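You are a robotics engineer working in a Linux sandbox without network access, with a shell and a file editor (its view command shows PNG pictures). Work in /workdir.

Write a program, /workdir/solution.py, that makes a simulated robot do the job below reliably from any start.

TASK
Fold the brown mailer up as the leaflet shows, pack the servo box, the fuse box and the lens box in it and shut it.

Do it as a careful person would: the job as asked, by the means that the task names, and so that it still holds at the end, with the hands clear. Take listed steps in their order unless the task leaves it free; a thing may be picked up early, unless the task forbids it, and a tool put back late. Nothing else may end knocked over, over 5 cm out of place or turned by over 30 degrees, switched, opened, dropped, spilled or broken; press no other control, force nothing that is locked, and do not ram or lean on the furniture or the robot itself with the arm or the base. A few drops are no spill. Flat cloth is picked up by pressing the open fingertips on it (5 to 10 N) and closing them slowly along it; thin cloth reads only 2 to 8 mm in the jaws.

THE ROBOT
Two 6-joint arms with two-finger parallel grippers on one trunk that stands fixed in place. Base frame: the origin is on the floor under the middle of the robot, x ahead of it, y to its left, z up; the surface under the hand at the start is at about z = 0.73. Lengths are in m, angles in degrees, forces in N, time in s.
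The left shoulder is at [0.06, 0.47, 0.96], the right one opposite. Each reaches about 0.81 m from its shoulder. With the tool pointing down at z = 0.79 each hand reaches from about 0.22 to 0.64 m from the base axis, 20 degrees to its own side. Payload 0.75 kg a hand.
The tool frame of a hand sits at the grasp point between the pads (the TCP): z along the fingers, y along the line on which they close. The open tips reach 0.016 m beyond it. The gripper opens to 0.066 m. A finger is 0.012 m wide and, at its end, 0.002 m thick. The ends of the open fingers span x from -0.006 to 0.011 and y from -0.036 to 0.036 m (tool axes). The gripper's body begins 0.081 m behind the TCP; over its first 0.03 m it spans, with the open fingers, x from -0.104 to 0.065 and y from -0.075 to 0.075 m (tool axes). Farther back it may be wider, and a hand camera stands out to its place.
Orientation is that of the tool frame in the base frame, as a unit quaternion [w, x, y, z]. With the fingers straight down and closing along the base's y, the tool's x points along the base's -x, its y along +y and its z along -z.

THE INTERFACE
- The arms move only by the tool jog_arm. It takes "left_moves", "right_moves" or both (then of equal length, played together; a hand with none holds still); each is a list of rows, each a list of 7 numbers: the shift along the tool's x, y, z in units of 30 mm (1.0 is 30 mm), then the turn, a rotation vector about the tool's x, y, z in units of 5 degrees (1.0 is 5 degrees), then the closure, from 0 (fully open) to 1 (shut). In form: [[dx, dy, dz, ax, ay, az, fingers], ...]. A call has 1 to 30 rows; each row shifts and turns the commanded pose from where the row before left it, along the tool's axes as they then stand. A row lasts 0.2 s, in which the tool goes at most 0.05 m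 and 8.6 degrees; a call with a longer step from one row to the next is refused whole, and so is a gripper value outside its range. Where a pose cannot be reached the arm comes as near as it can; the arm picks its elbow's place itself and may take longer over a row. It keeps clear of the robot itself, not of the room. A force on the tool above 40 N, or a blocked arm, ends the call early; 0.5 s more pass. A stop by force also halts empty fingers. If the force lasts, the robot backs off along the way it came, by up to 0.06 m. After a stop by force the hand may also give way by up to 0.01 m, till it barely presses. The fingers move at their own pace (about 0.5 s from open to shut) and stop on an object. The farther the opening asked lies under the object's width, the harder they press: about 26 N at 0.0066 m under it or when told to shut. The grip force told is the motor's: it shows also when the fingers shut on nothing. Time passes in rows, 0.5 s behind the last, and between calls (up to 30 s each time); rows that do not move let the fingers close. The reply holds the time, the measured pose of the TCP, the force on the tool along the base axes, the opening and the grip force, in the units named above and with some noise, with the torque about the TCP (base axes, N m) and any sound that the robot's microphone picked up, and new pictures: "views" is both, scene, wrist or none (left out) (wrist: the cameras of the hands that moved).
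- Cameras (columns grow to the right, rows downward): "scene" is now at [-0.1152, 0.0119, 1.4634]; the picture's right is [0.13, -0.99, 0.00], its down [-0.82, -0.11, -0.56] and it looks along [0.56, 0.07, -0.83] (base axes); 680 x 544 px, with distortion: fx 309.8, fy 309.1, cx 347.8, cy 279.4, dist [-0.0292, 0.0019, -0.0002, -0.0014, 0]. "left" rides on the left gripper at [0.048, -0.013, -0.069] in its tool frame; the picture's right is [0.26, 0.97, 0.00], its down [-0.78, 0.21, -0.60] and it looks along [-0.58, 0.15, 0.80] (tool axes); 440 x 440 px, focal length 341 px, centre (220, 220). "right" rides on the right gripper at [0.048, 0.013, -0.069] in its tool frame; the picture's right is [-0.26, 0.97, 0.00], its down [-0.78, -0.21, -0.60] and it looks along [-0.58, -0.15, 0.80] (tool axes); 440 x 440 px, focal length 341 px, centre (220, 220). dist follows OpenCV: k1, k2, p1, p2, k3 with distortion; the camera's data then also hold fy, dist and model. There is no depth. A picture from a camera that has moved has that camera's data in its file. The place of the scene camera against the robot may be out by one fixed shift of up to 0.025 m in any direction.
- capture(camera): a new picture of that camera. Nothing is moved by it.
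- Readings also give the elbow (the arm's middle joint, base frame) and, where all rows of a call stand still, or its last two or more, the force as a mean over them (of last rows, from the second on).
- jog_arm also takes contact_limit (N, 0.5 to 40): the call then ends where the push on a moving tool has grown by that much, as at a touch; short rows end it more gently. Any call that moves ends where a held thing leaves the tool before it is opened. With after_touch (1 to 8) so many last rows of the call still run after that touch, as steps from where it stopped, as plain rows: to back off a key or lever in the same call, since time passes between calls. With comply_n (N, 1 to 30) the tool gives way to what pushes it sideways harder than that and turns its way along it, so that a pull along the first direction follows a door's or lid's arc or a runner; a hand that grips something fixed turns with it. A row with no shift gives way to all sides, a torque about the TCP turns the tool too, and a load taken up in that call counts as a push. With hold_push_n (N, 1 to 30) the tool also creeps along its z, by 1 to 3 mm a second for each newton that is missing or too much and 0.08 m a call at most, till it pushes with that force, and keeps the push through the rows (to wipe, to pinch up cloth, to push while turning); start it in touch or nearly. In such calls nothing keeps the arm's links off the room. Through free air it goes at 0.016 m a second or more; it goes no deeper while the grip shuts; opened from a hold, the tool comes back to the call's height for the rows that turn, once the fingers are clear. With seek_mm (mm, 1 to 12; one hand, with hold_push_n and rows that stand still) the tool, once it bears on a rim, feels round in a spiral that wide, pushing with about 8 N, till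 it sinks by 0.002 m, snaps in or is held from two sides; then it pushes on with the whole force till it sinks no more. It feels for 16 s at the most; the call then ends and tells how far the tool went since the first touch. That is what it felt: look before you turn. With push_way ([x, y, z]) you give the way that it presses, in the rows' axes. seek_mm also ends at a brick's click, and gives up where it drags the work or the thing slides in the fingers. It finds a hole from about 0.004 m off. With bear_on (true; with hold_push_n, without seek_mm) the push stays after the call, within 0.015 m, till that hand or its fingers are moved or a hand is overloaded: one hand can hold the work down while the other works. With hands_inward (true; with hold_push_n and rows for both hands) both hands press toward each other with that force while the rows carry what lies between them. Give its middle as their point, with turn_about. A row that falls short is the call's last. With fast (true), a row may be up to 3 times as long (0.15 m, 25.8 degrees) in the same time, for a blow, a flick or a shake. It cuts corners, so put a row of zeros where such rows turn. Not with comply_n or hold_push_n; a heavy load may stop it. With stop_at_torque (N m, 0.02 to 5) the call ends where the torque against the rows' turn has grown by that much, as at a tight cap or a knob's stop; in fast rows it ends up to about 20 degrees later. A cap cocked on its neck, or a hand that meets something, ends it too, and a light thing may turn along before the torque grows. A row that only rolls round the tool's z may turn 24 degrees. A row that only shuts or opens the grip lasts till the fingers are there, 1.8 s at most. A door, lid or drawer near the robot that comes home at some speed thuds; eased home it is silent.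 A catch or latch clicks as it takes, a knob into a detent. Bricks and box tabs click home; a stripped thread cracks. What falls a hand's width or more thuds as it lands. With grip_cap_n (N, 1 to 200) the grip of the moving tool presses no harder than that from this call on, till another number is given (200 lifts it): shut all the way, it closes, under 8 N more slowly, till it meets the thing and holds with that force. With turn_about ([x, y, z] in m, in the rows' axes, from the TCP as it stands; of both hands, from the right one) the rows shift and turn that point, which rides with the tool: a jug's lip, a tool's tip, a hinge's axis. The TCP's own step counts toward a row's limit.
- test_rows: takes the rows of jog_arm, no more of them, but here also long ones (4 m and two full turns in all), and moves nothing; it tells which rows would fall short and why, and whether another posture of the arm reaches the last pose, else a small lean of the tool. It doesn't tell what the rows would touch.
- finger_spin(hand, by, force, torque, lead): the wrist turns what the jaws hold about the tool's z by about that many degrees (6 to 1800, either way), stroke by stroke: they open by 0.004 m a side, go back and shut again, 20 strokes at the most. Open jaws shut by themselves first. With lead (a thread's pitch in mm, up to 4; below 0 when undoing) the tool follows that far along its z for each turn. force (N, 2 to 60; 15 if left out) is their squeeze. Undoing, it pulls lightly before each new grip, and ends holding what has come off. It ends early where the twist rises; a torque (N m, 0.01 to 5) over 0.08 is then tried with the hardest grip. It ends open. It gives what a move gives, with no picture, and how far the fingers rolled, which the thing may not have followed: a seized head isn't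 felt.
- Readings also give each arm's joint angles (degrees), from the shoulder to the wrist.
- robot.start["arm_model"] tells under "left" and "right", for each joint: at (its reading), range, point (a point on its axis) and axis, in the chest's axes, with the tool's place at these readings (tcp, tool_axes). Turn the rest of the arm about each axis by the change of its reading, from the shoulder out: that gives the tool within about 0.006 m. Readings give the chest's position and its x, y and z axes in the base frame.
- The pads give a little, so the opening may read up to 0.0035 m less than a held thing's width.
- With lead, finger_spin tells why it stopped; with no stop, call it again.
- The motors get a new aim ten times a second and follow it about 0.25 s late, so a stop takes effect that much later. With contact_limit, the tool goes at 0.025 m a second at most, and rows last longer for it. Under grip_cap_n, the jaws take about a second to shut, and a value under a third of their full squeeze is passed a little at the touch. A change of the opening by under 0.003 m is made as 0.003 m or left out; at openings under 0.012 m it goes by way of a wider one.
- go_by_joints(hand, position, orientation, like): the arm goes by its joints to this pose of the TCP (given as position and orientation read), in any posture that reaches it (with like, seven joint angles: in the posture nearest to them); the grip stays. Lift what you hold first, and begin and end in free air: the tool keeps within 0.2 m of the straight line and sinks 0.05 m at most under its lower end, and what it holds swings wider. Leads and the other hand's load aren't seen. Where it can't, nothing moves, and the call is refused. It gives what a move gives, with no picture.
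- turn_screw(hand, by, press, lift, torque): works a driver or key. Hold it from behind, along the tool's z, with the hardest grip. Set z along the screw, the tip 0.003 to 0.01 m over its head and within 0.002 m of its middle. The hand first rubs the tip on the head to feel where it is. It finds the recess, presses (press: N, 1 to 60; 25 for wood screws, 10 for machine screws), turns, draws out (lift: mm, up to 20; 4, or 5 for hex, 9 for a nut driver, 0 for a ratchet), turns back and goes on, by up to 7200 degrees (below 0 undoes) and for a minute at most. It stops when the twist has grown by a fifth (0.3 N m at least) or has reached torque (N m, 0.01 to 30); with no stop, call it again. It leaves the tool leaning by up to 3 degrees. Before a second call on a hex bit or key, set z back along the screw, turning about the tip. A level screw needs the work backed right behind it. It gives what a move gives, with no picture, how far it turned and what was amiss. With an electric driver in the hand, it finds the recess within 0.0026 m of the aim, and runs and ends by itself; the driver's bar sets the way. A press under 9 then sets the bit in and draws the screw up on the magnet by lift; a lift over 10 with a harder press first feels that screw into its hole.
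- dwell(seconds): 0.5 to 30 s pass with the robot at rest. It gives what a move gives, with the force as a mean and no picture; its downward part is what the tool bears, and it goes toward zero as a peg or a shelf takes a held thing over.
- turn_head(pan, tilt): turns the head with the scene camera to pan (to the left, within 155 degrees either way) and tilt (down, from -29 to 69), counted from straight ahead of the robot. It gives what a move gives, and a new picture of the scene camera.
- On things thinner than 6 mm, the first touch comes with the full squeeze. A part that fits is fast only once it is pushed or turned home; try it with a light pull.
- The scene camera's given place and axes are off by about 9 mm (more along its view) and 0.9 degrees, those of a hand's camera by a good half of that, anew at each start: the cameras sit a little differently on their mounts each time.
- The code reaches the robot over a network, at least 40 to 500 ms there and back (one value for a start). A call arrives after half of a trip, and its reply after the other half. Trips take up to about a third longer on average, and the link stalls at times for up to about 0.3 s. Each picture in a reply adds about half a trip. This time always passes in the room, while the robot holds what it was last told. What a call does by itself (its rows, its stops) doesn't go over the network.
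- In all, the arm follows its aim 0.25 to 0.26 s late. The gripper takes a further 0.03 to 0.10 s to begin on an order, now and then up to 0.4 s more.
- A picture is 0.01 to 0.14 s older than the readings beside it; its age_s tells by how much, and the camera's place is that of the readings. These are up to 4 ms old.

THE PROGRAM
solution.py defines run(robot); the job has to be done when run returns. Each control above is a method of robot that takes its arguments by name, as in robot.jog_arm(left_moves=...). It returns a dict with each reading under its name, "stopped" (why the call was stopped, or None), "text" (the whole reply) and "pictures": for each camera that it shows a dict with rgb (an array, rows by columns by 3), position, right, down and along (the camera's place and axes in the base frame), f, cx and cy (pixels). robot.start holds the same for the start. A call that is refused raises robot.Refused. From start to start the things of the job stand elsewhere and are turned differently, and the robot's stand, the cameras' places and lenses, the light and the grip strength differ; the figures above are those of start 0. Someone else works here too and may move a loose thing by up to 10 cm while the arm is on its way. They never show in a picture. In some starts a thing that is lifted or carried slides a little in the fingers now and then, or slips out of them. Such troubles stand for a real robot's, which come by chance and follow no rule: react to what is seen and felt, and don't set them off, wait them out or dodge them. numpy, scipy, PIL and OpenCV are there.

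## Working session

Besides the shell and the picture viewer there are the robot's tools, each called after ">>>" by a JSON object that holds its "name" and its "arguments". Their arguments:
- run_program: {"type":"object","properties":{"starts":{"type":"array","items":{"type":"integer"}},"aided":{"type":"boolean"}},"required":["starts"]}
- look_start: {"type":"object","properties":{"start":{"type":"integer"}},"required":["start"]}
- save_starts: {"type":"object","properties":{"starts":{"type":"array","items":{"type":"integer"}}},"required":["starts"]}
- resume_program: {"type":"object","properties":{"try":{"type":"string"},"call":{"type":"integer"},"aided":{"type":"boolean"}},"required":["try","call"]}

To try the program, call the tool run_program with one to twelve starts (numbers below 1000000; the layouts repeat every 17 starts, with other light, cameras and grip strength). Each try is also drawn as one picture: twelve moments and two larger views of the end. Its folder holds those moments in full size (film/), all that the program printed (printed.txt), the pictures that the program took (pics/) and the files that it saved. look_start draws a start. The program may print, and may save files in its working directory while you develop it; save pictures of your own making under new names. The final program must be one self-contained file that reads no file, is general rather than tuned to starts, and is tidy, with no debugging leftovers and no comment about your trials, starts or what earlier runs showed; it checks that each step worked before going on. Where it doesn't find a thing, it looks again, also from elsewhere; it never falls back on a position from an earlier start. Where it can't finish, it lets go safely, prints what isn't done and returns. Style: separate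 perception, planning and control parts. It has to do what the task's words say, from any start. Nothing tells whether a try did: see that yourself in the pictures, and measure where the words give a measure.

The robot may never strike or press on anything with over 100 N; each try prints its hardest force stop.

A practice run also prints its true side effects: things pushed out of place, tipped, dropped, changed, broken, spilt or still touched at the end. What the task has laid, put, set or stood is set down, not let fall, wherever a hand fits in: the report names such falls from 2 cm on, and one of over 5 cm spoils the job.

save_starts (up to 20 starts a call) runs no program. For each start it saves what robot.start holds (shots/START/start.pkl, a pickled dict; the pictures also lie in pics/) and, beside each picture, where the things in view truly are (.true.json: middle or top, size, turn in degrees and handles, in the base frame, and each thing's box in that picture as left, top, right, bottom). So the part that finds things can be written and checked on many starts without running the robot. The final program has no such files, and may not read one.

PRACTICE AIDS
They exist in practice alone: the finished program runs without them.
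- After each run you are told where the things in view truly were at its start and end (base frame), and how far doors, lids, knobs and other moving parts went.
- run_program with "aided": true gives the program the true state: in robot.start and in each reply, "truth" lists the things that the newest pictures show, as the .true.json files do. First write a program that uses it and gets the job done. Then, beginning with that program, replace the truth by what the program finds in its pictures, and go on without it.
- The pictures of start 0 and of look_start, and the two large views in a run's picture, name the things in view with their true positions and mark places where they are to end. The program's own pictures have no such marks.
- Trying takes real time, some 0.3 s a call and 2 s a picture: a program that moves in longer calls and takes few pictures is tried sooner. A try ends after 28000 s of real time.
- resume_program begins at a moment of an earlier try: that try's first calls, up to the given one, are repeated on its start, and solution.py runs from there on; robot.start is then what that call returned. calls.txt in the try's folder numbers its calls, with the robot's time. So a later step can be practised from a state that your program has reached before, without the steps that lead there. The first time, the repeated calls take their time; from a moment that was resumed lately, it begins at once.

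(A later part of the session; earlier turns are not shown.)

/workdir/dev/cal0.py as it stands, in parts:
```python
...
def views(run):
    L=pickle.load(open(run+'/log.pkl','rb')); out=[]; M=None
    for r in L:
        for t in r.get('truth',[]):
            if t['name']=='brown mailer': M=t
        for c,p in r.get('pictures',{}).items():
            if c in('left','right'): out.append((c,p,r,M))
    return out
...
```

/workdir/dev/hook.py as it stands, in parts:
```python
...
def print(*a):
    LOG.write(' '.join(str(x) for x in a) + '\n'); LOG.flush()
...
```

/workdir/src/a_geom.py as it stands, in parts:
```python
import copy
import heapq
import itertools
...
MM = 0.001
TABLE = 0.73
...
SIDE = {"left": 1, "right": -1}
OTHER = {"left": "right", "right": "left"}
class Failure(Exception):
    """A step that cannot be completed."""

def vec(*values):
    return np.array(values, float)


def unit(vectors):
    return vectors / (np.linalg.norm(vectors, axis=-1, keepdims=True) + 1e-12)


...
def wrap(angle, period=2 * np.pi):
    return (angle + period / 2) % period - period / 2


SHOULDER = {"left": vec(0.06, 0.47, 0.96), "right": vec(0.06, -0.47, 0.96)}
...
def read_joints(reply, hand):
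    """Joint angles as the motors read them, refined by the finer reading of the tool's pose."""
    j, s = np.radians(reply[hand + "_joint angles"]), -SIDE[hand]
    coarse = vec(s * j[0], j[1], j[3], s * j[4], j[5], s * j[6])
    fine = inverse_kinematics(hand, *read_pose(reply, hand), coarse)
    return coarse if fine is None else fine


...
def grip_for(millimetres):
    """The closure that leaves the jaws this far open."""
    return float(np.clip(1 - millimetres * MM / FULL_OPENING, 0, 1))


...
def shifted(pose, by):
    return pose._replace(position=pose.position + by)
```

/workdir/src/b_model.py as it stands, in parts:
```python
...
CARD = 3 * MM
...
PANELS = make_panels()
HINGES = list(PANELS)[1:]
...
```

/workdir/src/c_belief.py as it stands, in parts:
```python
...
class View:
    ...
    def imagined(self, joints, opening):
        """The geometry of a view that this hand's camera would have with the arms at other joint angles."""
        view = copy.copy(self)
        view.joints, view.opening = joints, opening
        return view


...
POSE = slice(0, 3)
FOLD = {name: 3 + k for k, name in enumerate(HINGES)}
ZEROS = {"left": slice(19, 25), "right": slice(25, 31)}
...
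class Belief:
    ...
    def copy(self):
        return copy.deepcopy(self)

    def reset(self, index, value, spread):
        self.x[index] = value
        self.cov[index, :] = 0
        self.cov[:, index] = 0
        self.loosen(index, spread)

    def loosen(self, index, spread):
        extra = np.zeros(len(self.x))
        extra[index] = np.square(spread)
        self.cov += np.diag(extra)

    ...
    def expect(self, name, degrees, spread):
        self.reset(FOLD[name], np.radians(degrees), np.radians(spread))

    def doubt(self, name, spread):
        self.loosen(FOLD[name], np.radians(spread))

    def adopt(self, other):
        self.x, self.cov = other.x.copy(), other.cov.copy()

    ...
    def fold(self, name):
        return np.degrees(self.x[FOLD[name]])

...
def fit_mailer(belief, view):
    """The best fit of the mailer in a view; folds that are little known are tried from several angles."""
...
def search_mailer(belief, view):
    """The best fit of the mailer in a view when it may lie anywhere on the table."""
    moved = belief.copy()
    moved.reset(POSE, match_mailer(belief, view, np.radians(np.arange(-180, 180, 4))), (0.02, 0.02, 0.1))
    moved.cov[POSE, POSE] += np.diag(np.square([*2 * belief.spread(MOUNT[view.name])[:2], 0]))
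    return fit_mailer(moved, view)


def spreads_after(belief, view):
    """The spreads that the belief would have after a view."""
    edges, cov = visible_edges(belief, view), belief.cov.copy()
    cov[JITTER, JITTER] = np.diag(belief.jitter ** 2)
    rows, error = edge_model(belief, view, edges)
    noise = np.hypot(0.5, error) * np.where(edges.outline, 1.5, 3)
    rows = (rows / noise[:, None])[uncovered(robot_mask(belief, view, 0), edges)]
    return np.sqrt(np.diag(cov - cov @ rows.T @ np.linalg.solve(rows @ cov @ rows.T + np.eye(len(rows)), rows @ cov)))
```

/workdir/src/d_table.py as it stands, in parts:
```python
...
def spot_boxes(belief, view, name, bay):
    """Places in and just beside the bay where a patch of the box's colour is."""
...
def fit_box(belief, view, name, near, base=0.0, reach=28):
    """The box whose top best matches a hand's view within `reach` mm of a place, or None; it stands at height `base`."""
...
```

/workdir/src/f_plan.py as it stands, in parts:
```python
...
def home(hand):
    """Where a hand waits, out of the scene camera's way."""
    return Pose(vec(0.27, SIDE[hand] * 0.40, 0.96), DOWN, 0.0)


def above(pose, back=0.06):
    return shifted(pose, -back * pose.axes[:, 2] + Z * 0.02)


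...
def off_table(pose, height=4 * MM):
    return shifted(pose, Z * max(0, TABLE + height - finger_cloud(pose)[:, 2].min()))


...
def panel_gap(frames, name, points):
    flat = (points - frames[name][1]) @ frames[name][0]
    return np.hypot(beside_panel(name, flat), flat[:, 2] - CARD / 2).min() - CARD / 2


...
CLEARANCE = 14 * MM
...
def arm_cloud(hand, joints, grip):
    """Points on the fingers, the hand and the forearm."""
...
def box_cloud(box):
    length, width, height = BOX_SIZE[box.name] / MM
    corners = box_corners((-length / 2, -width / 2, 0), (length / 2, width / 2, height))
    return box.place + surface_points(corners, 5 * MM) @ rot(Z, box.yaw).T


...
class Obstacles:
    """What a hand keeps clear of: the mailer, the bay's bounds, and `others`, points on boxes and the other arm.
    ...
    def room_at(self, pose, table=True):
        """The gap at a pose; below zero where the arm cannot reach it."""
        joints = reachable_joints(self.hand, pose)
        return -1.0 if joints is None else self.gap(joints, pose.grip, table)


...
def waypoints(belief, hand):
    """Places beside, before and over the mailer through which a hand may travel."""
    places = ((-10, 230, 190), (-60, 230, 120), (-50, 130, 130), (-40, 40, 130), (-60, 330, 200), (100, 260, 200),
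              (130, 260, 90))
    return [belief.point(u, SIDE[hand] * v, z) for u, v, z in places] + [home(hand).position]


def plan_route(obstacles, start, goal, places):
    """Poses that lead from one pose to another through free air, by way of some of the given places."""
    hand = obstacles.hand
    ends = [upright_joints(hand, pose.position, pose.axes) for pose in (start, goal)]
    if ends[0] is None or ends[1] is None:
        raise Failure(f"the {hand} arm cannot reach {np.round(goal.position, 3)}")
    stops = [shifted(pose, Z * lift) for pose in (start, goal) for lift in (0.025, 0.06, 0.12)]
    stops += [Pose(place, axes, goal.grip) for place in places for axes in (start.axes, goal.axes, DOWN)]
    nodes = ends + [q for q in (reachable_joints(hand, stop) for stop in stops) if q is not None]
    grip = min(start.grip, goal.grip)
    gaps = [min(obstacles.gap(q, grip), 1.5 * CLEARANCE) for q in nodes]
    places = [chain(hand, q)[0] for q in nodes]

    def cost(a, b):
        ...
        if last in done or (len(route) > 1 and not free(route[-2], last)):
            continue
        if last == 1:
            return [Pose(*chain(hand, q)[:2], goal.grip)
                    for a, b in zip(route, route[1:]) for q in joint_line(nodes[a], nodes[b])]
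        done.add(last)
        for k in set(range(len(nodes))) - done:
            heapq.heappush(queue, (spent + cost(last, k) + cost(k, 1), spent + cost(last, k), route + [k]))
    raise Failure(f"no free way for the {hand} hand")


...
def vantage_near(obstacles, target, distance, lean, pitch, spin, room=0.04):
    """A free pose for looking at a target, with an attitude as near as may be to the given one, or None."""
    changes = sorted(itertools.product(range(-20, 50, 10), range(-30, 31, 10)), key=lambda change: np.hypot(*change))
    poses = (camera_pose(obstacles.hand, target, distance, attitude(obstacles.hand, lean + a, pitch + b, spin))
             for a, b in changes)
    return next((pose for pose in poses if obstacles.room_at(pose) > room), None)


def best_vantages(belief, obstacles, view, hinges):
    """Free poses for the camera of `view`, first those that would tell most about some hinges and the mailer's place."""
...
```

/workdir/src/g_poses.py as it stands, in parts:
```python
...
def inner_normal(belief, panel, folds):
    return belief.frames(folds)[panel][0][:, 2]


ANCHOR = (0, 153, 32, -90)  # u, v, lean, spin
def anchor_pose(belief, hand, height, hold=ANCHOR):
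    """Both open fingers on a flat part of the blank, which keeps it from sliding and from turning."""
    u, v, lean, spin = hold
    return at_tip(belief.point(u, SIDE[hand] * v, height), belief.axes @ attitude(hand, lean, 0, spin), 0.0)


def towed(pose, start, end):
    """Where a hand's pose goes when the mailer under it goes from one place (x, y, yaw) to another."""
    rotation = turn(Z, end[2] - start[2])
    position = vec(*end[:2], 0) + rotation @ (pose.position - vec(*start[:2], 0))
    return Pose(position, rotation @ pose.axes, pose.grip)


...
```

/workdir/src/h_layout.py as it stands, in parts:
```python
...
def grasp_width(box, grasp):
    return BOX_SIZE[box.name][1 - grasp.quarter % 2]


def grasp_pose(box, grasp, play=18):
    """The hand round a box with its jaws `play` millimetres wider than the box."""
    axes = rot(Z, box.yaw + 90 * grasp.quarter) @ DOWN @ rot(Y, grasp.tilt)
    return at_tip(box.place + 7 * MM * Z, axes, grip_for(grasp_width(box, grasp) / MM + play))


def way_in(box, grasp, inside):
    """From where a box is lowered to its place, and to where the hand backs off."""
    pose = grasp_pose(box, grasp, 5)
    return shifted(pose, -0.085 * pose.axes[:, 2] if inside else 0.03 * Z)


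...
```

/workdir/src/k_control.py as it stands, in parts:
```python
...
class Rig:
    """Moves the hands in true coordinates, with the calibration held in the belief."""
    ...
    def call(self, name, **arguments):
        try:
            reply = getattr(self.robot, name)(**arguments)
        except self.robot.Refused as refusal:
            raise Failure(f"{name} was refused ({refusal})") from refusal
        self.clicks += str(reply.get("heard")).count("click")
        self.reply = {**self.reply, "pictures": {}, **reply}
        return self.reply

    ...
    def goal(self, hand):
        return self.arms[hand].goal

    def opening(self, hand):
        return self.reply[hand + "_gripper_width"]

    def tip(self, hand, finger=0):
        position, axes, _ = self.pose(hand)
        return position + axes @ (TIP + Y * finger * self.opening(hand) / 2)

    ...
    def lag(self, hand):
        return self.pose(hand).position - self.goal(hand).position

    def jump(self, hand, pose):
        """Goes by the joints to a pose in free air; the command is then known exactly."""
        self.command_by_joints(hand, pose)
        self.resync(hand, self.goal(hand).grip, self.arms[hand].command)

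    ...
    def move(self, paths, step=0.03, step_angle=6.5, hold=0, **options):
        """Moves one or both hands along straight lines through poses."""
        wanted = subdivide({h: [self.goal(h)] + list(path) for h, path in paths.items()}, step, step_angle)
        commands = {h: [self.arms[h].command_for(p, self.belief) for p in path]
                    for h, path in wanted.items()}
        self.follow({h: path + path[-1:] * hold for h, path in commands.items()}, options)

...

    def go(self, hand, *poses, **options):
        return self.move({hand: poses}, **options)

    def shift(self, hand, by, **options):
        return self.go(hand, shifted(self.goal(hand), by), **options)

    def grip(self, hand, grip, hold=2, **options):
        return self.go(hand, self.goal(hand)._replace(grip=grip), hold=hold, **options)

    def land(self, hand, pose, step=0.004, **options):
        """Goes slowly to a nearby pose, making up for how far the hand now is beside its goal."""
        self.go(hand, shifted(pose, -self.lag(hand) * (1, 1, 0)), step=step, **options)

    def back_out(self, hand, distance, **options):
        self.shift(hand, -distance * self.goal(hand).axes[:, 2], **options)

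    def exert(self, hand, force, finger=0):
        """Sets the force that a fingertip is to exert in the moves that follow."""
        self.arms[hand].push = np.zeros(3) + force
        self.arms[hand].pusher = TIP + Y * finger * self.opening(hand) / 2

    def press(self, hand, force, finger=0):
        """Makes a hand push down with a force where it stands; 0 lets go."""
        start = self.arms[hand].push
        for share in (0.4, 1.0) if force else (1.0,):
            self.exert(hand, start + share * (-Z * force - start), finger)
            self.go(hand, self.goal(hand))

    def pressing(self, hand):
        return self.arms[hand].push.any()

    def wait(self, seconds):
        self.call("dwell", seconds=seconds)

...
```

```bash
cd /workdir && python3 - <<'E'
s=open('src/c_belief.py').read()
s=s.replace('''def spreads_after(''','''def trusted(fit):
    return fit.score > 10 and fit.found >= (0.5 if fit.score > 25 else 0.75) * fit.expected


def updated(belief, views):
    """The belief after some views of one moment; the first is the scene camera's.

    The views are tried in each order, from the belief as it is, as it would be after a knock, and with the mailer
    anywhere on the table; what explains them best is kept.
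    """
    def outcome(state, order, score):
        seen = False
        for view in order:
            fit = fit_mailer(state, view)
            if trusted(fit):
                state, score, seen = fit.belief, score + fit.score, seen or view is views[0]
        return score, seen, state

    knocked = belief.copy()
    knocked.loosen(POSE, (8 * MM, 8 * MM, 0.05))
    for name in HINGES:
        knocked.doubt(name, 5 if belief.fold(name) > 8 else 1)
    outcomes = [outcome(prior, order, odds) for prior, odds in ((belief, 0), (knocked, -8))
                for order in itertools.permutations(views)]
    if not max(outcomes, key=lambda item: item[0])[1]:
        fit = search_mailer(knocked, views[0])
        if trusted(fit):
            outcomes.append(outcome(fit.belief, views[1:], fit.score - 20))
    return max(outcomes, key=lambda item: item[0])[2]


def spreads_after(''')
open('src/c_belief.py','w').write(s)

s=open('src/k_control.py').read()
s=s.replace('''        self.reply = {**self.reply, "pictures": {}, **reply}
''','''        self.reply = {**self.reply, "pictures": {}, "heard": None, **reply}
''')
s=s.replace('''    def go(self, hand, *poses, **options):
        return self.move({hand: poses}, **options)

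    def shift(self, hand, by, **options):
        return self.go(hand, shifted(self.goal(hand), by), **options)

    def grip(self, hand, grip, hold=2, **options):
        return self.go(hand, self.goal(hand)._replace(grip=grip), hold=hold, **options)
''','''    def go(self, hand, *poses, **options):
        self.move({hand: poses}, **options)

    def shift(self, hand, by, **options):
        self.go(hand, shifted(self.goal(hand), by), **options)

    def grip(self, hand, grip, hold=2, **options):
        self.go(hand, self.goal(hand)._replace(grip=grip), hold=hold, **options)
''')
open('src/k_control.py','w').write(s)

open('src/m_skills.py','w').write('''

FREE_GRIP = {"grip_cap_n": 200}


class Skills:
    """Looking, travelling and holding: what all steps of the job are made of."""

    def __init__(self, robot):
        self.rig = Rig(robot)
        self.belief = self.rig.belief
        self.bay, self.boxes, self.last_views = None, {}, {}

    def view(self, camera):
        self.last_views[camera] = self.rig.view(camera)
        return self.last_views[camera]

    def look(self, *hands, slip=0.7 * MM):
        """Updates the belief from the scene camera and some hands' cameras; the mailer may have moved by `slip`."""
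        self.belief.loosen(POSE, (slip, slip, slip / 0.12))
        self.belief.adopt(updated(self.belief, [self.view(camera) for camera in ("scene", *hands)]))

    def measure(self, hand, hinges, slip=3 * MM):
        """Looks at some hinges from where they are best seen, till their angles are known."""
        for _ in range(3):
            view = self.last_views[hand]
            now = view.imagined({h: read_joints(self.rig.reply, h) for h in SIDE}, {h: self.rig.opening(h) for h in SIDE})
            for pose in best_vantages(self.belief, self.obstacles(hand), now, hinges)[:4]:
                with contextlib.suppress(NoWay):
                    self.travel(hand, pose, hold=2)
                    break
            self.look(hand, slip=slip)
            if max(self.belief.spread(FOLD[name]) for name in hinges) < np.radians(3):
                return

    def obstacles(self, hand, belief=None, without=None, load=()):
        other = OTHER[hand]
        joints = read_joints(self.rig.reply, other) + self.belief.x[ZEROS[other]]
        clouds = [box_cloud(box) for box in self.boxes.values() if box.name != without]
        clouds.append(arm_cloud(other, joints, self.rig.goal(other).grip))
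        return Obstacles(hand, (belief or self.belief).frames(), self.bay, np.vstack(clouds), load)

    def both_obstacles(self, **options):
        return {hand: self.obstacles(hand, **options) for hand in SIDE}

    def travel(self, hand, goal, obstacles=None, **options):
        route = plan_route(obstacles or self.obstacles(hand), self.rig.goal(hand), goal, waypoints(self.belief, hand))
        self.rig.go(hand, *route, **options)

    def approach(self, hand, plan, back=0.06):
        """Travels to just before the pose that plan() gives, looks again from there, and moves in."""
        for _ in range(3):
            pose = off_table(plan())
            self.travel(hand, above(pose, back), hold=2, **FREE_GRIP)
            self.look(hand)
            if np.linalg.norm(off_table(plan()).position - pose.position) < 0.012:
                pose = off_table(plan())
                self.rig.go(hand, above(pose, back), pose)
                return
        raise Failure("the mailer does not stay in its place")

    def retire(self, hand, back=0.06):
        """Lifts a hand off what it bears on."""
        self.rig.exert(hand, 0)
        pose = self.rig.goal(hand)
        self.rig.go(hand, shifted(pose, 8 * MM * Z), above(pose, back))

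    def go_home(self, hand):
        if self.rig.pressing(hand):
            self.retire(hand)
        if np.linalg.norm(self.rig.goal(hand).position - home(hand).position) > 0.03:
            self.travel(hand, home(hand), **FREE_GRIP)

    def let_go(self):
        """Frees both hands from wherever a step has left them, and takes them home."""
        for hand in sorted(SIDE, key=self.rig.pressing):
            self.rig.exert(hand, 0)
            with contextlib.suppress(Failure):
                if self.rig.tip(hand)[2] < TABLE + 0.2:
                    self.rig.grip(hand, grip_for(self.rig.opening(hand) / MM + 10), **FREE_GRIP)
                    self.rig.back_out(hand, 0.06, step=0.012)
            with contextlib.suppress(Failure):
                self.travel(hand, home(hand), **FREE_GRIP)
            self.rig.jump(hand, home(hand))

    def ensure(self, aim, done, act, tries=3):
        """Acts till an aim is seen to be reached; after a mishap the hands let go and all is looked at anew."""
        for _ in range(tries):
            if done():
                return
            try:
                act()
            except Failure as failure:
                print(f"While trying to {aim}: {failure}.")
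                self.let_go()
                self.look(slip=0.01)
        if not done():
            raise Failure(f"could not {aim}")

    @contextlib.contextmanager
    def folding(self, outcomes):
        """Work on hinges: afterwards they are expected at the given (angle, spread), or after a mishap anywhere."""
        before = {name: self.belief.fold(name) for name in outcomes}
        try:
            yield
        except Failure:
            for name, (angle, spread) in outcomes.items():
                self.belief.expect(name, (angle + before[name]) / 2, max(spread, abs(angle - before[name]) / 3))
            raise
        for name, (angle, spread) in outcomes.items():
            self.belief.expect(name, angle, spread)

    def bear_on(self, hand, plan, force, finger=0, back=0.06):
        """Sets fingertips on the place that plan() gives and keeps pressing there."""
        if not self.rig.pressing(hand):
            self.approach(hand, lambda: shifted(plan(), 8 * MM * Z), back)
            self.rig.land(hand, plan())
            self.rig.press(hand, force, finger)

    def anchor(self, hand, hold=ANCHOR):
        self.bear_on(hand, lambda: anchor_pose(self.belief, hand, 6, hold), 20)

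    def tow(self, hand, place):
        """Slides the mailer to a place under the fingers that anchor it."""
        rig, start = self.rig, self.belief.x[POSE].copy()
        rig.press(hand, 9)
        held = shifted(rig.goal(hand), rig.lag(hand) * (1, 1, 0))
        path = [towed(held, start, step) for step in np.linspace(start, place, 7)[1:]]
        rig.exert(hand, 2.7 * unit(path[-1].position - held.position) - 9 * Z)
        rig.go(hand, *path, step=0.008, step_angle=2.5)
        for _ in range(2):
            rig.shift(hand, (path[-1].position - rig.pose(hand).position) * (1, 1, 0), step=0.004)
        rig.exert(hand, -9 * Z)
        rig.go(hand, path[-1])
        rig.press(hand, 20)
        self.belief.reset(POSE, place, (6 * MM, 6 * MM, 0.08))
        self.look(hand)

    def bend(self, hand, hinge, top, pose, panel, lever, moment):
        """Pushes a hinge over to an angle, holds it there till the crease has set, and eases off."""
        def normal(angle):
            return inner_normal(self.belief, panel, {hinge: angle})

        def short_of(angle):
            return shifted(pose(angle), -0.012 * normal(angle))

        self.approach(hand, lambda: short_of(self.belief.fold(hinge)))
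        start = self.belief.fold(hinge)
        for part in np.array_split(np.linspace(start, top, 2 + int((top - start) / 7)), 2):
            self.rig.exert(hand, normal(part[-1]) * moment / lever)
            self.rig.go(hand, *map(pose, part), step=0.012 * min(1, lever / 0.1))
        self.rig.wait(10)
        self.rig.exert(hand, 0)
        end = max(start, 0.55 * top - 15)
        self.rig.go(hand, *map(pose, np.linspace(top, end, 6)), short_of(end), step=0.015)
        self.retire(hand)


class Boxes(Skills):
    """Finding and moving the small boxes."""

    def standing_height(self, place):
        frames, point = self.belief.frames(), vec(*place[:2], TABLE + CARD)[None]
        return CARD if min(panel_gap(frames, name, point) for name in PANELS) < 2 * MM else 0.0

    def sight_box(self, hand, name, near):
        """Updates a box's place from a hand's camera; tells whether the box is near that place."""
        box = fit_box(self.belief, self.view(hand), name, near, self.standing_height(near))
        if box and box.place[1] < self.bay.left + 0.08:
            self.boxes[name] = box
            return True
        return False

    def inspect(self, name, near):
        """Looks closely at a place where a box may be."""
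        target = vec(*near[:2], TABLE + BOX_HEIGHT)
        hands = sorted(SIDE, key=lambda hand: np.linalg.norm(target - SHOULDER[hand]))
        for hand, spin in itertools.product(hands[:1 + (abs(near[1]) < 0.1)], (0, 150)):
            pose = vantage_near(self.obstacles(hand), target, 0.2, 0, -20 * (spin > 0) + 20 * (spin == 0), spin, 0.025)
            if pose is not None:
                with contextlib.suppress(NoWay):
                    self.travel(hand, pose, hold=2)
                    if self.sight_box(hand, name, target):
                        return True
        return False

    def search_views(self):
        """Views of the bay: the scene camera's with the arms out of its way, then the hands' from above."""
        for hand in SIDE:
            self.go_home(hand)
        yield self.view("scene")
        middle = (self.bay.left + self.bay.right) / 2
        for hand, x, y in itertools.product(SIDE, (0.27, 0.46), (0.22, 0.05)):
            pose = vantage_near(self.obstacles(hand), vec(x, middle + SIDE[hand] * y, TABLE), 0.32, 0, 10, 90)
            if pose is not None:
                self.go_home(OTHER[hand])
                self.travel(hand, pose, hold=2)
                yield self.view(hand)

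    def find_box(self, name):
        last, tried = self.boxes.pop(name, None), []
        centre = last.place[:2] if last else vec(0.38, (self.bay.left + self.bay.right) / 2)
        for view in self.search_views():
            spots = spot_boxes(self.belief, view, name, self.bay)
            for spot in sorted(spots, key=lambda spot: np.linalg.norm(spot - centre) + (spot[1] > self.bay.left)):
                taken = [box.place[:2] for box in self.boxes.values()]
                if all(np.linalg.norm(spot - other) > 0.015 for other in tried + taken):
                    if self.inspect(name, spot):
                        return
                    tried.append(spot)
        raise Failure(f"the {name} box is not to be seen")

    def check_boxes(self, names):
        """Finds those of some boxes again that the scene camera does not show where they were."""
        view = self.view("scene")
        for name in names:
            box = self.boxes.get(name)
            spots = spot_boxes(self.belief, view, name, self.bay)
            if box is None or not (any(np.linalg.norm(spot - box.place[:2]) < 0.015 for spot in spots)
                                   or self.inspect(name, box.place)):
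                self.find_box(name)

    def holds(self, hand, width):
        return width - 4.5 * MM < self.rig.opening(hand) < width + 2 * MM

    def pick(self, name, grasp):
        """Grips a box, if it is still where the grasp was planned; tells whether it does."""
        rig, hand, planned = self.rig, grasp.hand, self.boxes[name]
        self.go_home(OTHER[hand])
        self.travel(hand, shifted(grasp_pose(planned, grasp), HOVER * Z), hold=2, **FREE_GRIP)
        if not self.sight_box(hand, name, planned.place):
            self.find_box(name)
            return False
        turned = wrap(self.boxes[name].yaw - planned.yaw, 180)
        box = self.boxes[name] = self.boxes[name]._replace(yaw=planned.yaw + turned)
        if abs(turned) > 8 or np.linalg.norm(box.place - planned.place) > 8 * MM:
            return False
        pose = grasp_pose(box, grasp)
        rig.go(hand, shifted(pose, 0.025 * Z), hold=1)
        rig.land(hand, pose, step=0.006, hold=1)
        if rig.lag(hand)[2] < 4 * MM:
            rig.grip(hand, 1.0, hold=4, grip_cap_n=15)
            if self.holds(hand, grasp_width(box, grasp)):
                return True
            rig.grip(hand, pose.grip, **FREE_GRIP)
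        rig.shift(hand, HOVER * Z)
        return False

    def transfer(self, name, grasp, target, inside=False):
        """Carries a box, low over the table, to a target and sees where it has come to stand."""
        if not self.pick(name, grasp):
            return
        rig, hand, box = self.rig, grasp.hand, self.boxes[name]
        held = grasp_pose(box, grasp)
        obstacles = self.obstacles(hand, without=name, load=(box_cloud(box) - held.position) @ held.axes)
        over, down = (pose._replace(grip=1.0) for pose in (way_in(target, grasp, inside), grasp_pose(target, grasp)))
        stops = [shifted(held, 0.025 * Z)._replace(grip=1.0), over]
        beside = shifted(down, self.belief.point(-20, SIDE[hand] * 160, 28) - target.place)
        if inside and obstacles.room_at(beside) > CLEARANCE:
            stops.insert(1, beside)
        try:
            route = [pose for a, b in zip(stops, stops[1:])
                     for pose in plan_route(obstacles, a, b, waypoints(self.belief, hand))]
            rig.arms[hand].carrying = True
            rig.go(hand, stops[0], step=0.012)
            rig.go(hand, *route, hold=2)
            if not self.holds(hand, grasp_width(box, grasp)):
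                raise Failure(f"the {name} box has slipped out")
            down = shifted(down, -rig.lag(hand) * (1, 1, 0))
            rig.go(hand, shifted(down, 6 * MM * Z), step=0.015)
            rig.go(hand, down, step=0.003, hold=1)
        except Failure:
            del self.boxes[name]
            raise
        finally:
            rig.arms[hand].carrying = False
        self.boxes[name] = target
        rig.grip(hand, grasp_pose(target, grasp, 5).grip, **FREE_GRIP)
        rig.go(hand, shifted(way_in(target, grasp, inside), 0 * Z if inside else 0.04 * Z), step=0.02, hold=2)
        if not (self.sight_box(hand, name, target.place) or self.inspect(name, target.place)):
            self.find_box(name)
''')
s=open('src/a_geom.py').read()
s=s.replace('import copy\n','import contextlib\nimport copy\n',1)
s=s.replace('''def vec(*values):''','''class NoWay(Failure):
    """A move that cannot be planned; nothing has moved."""


def vec(*values):''',1).replace('\n\n\n\nPose =','\n\n\nPose =')
open('src/a_geom.py','w').write(s)
s=open('src/f_plan.py').read()
s=s.replace('raise Failure(f"the {hand} arm cannot reach','raise NoWay(f"the {hand} arm cannot reach').replace('raise Failure(f"no free way','raise NoWay(f"no free way')
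open('src/f_plan.py','w').write(s)
E
```

```text
(no output)
```

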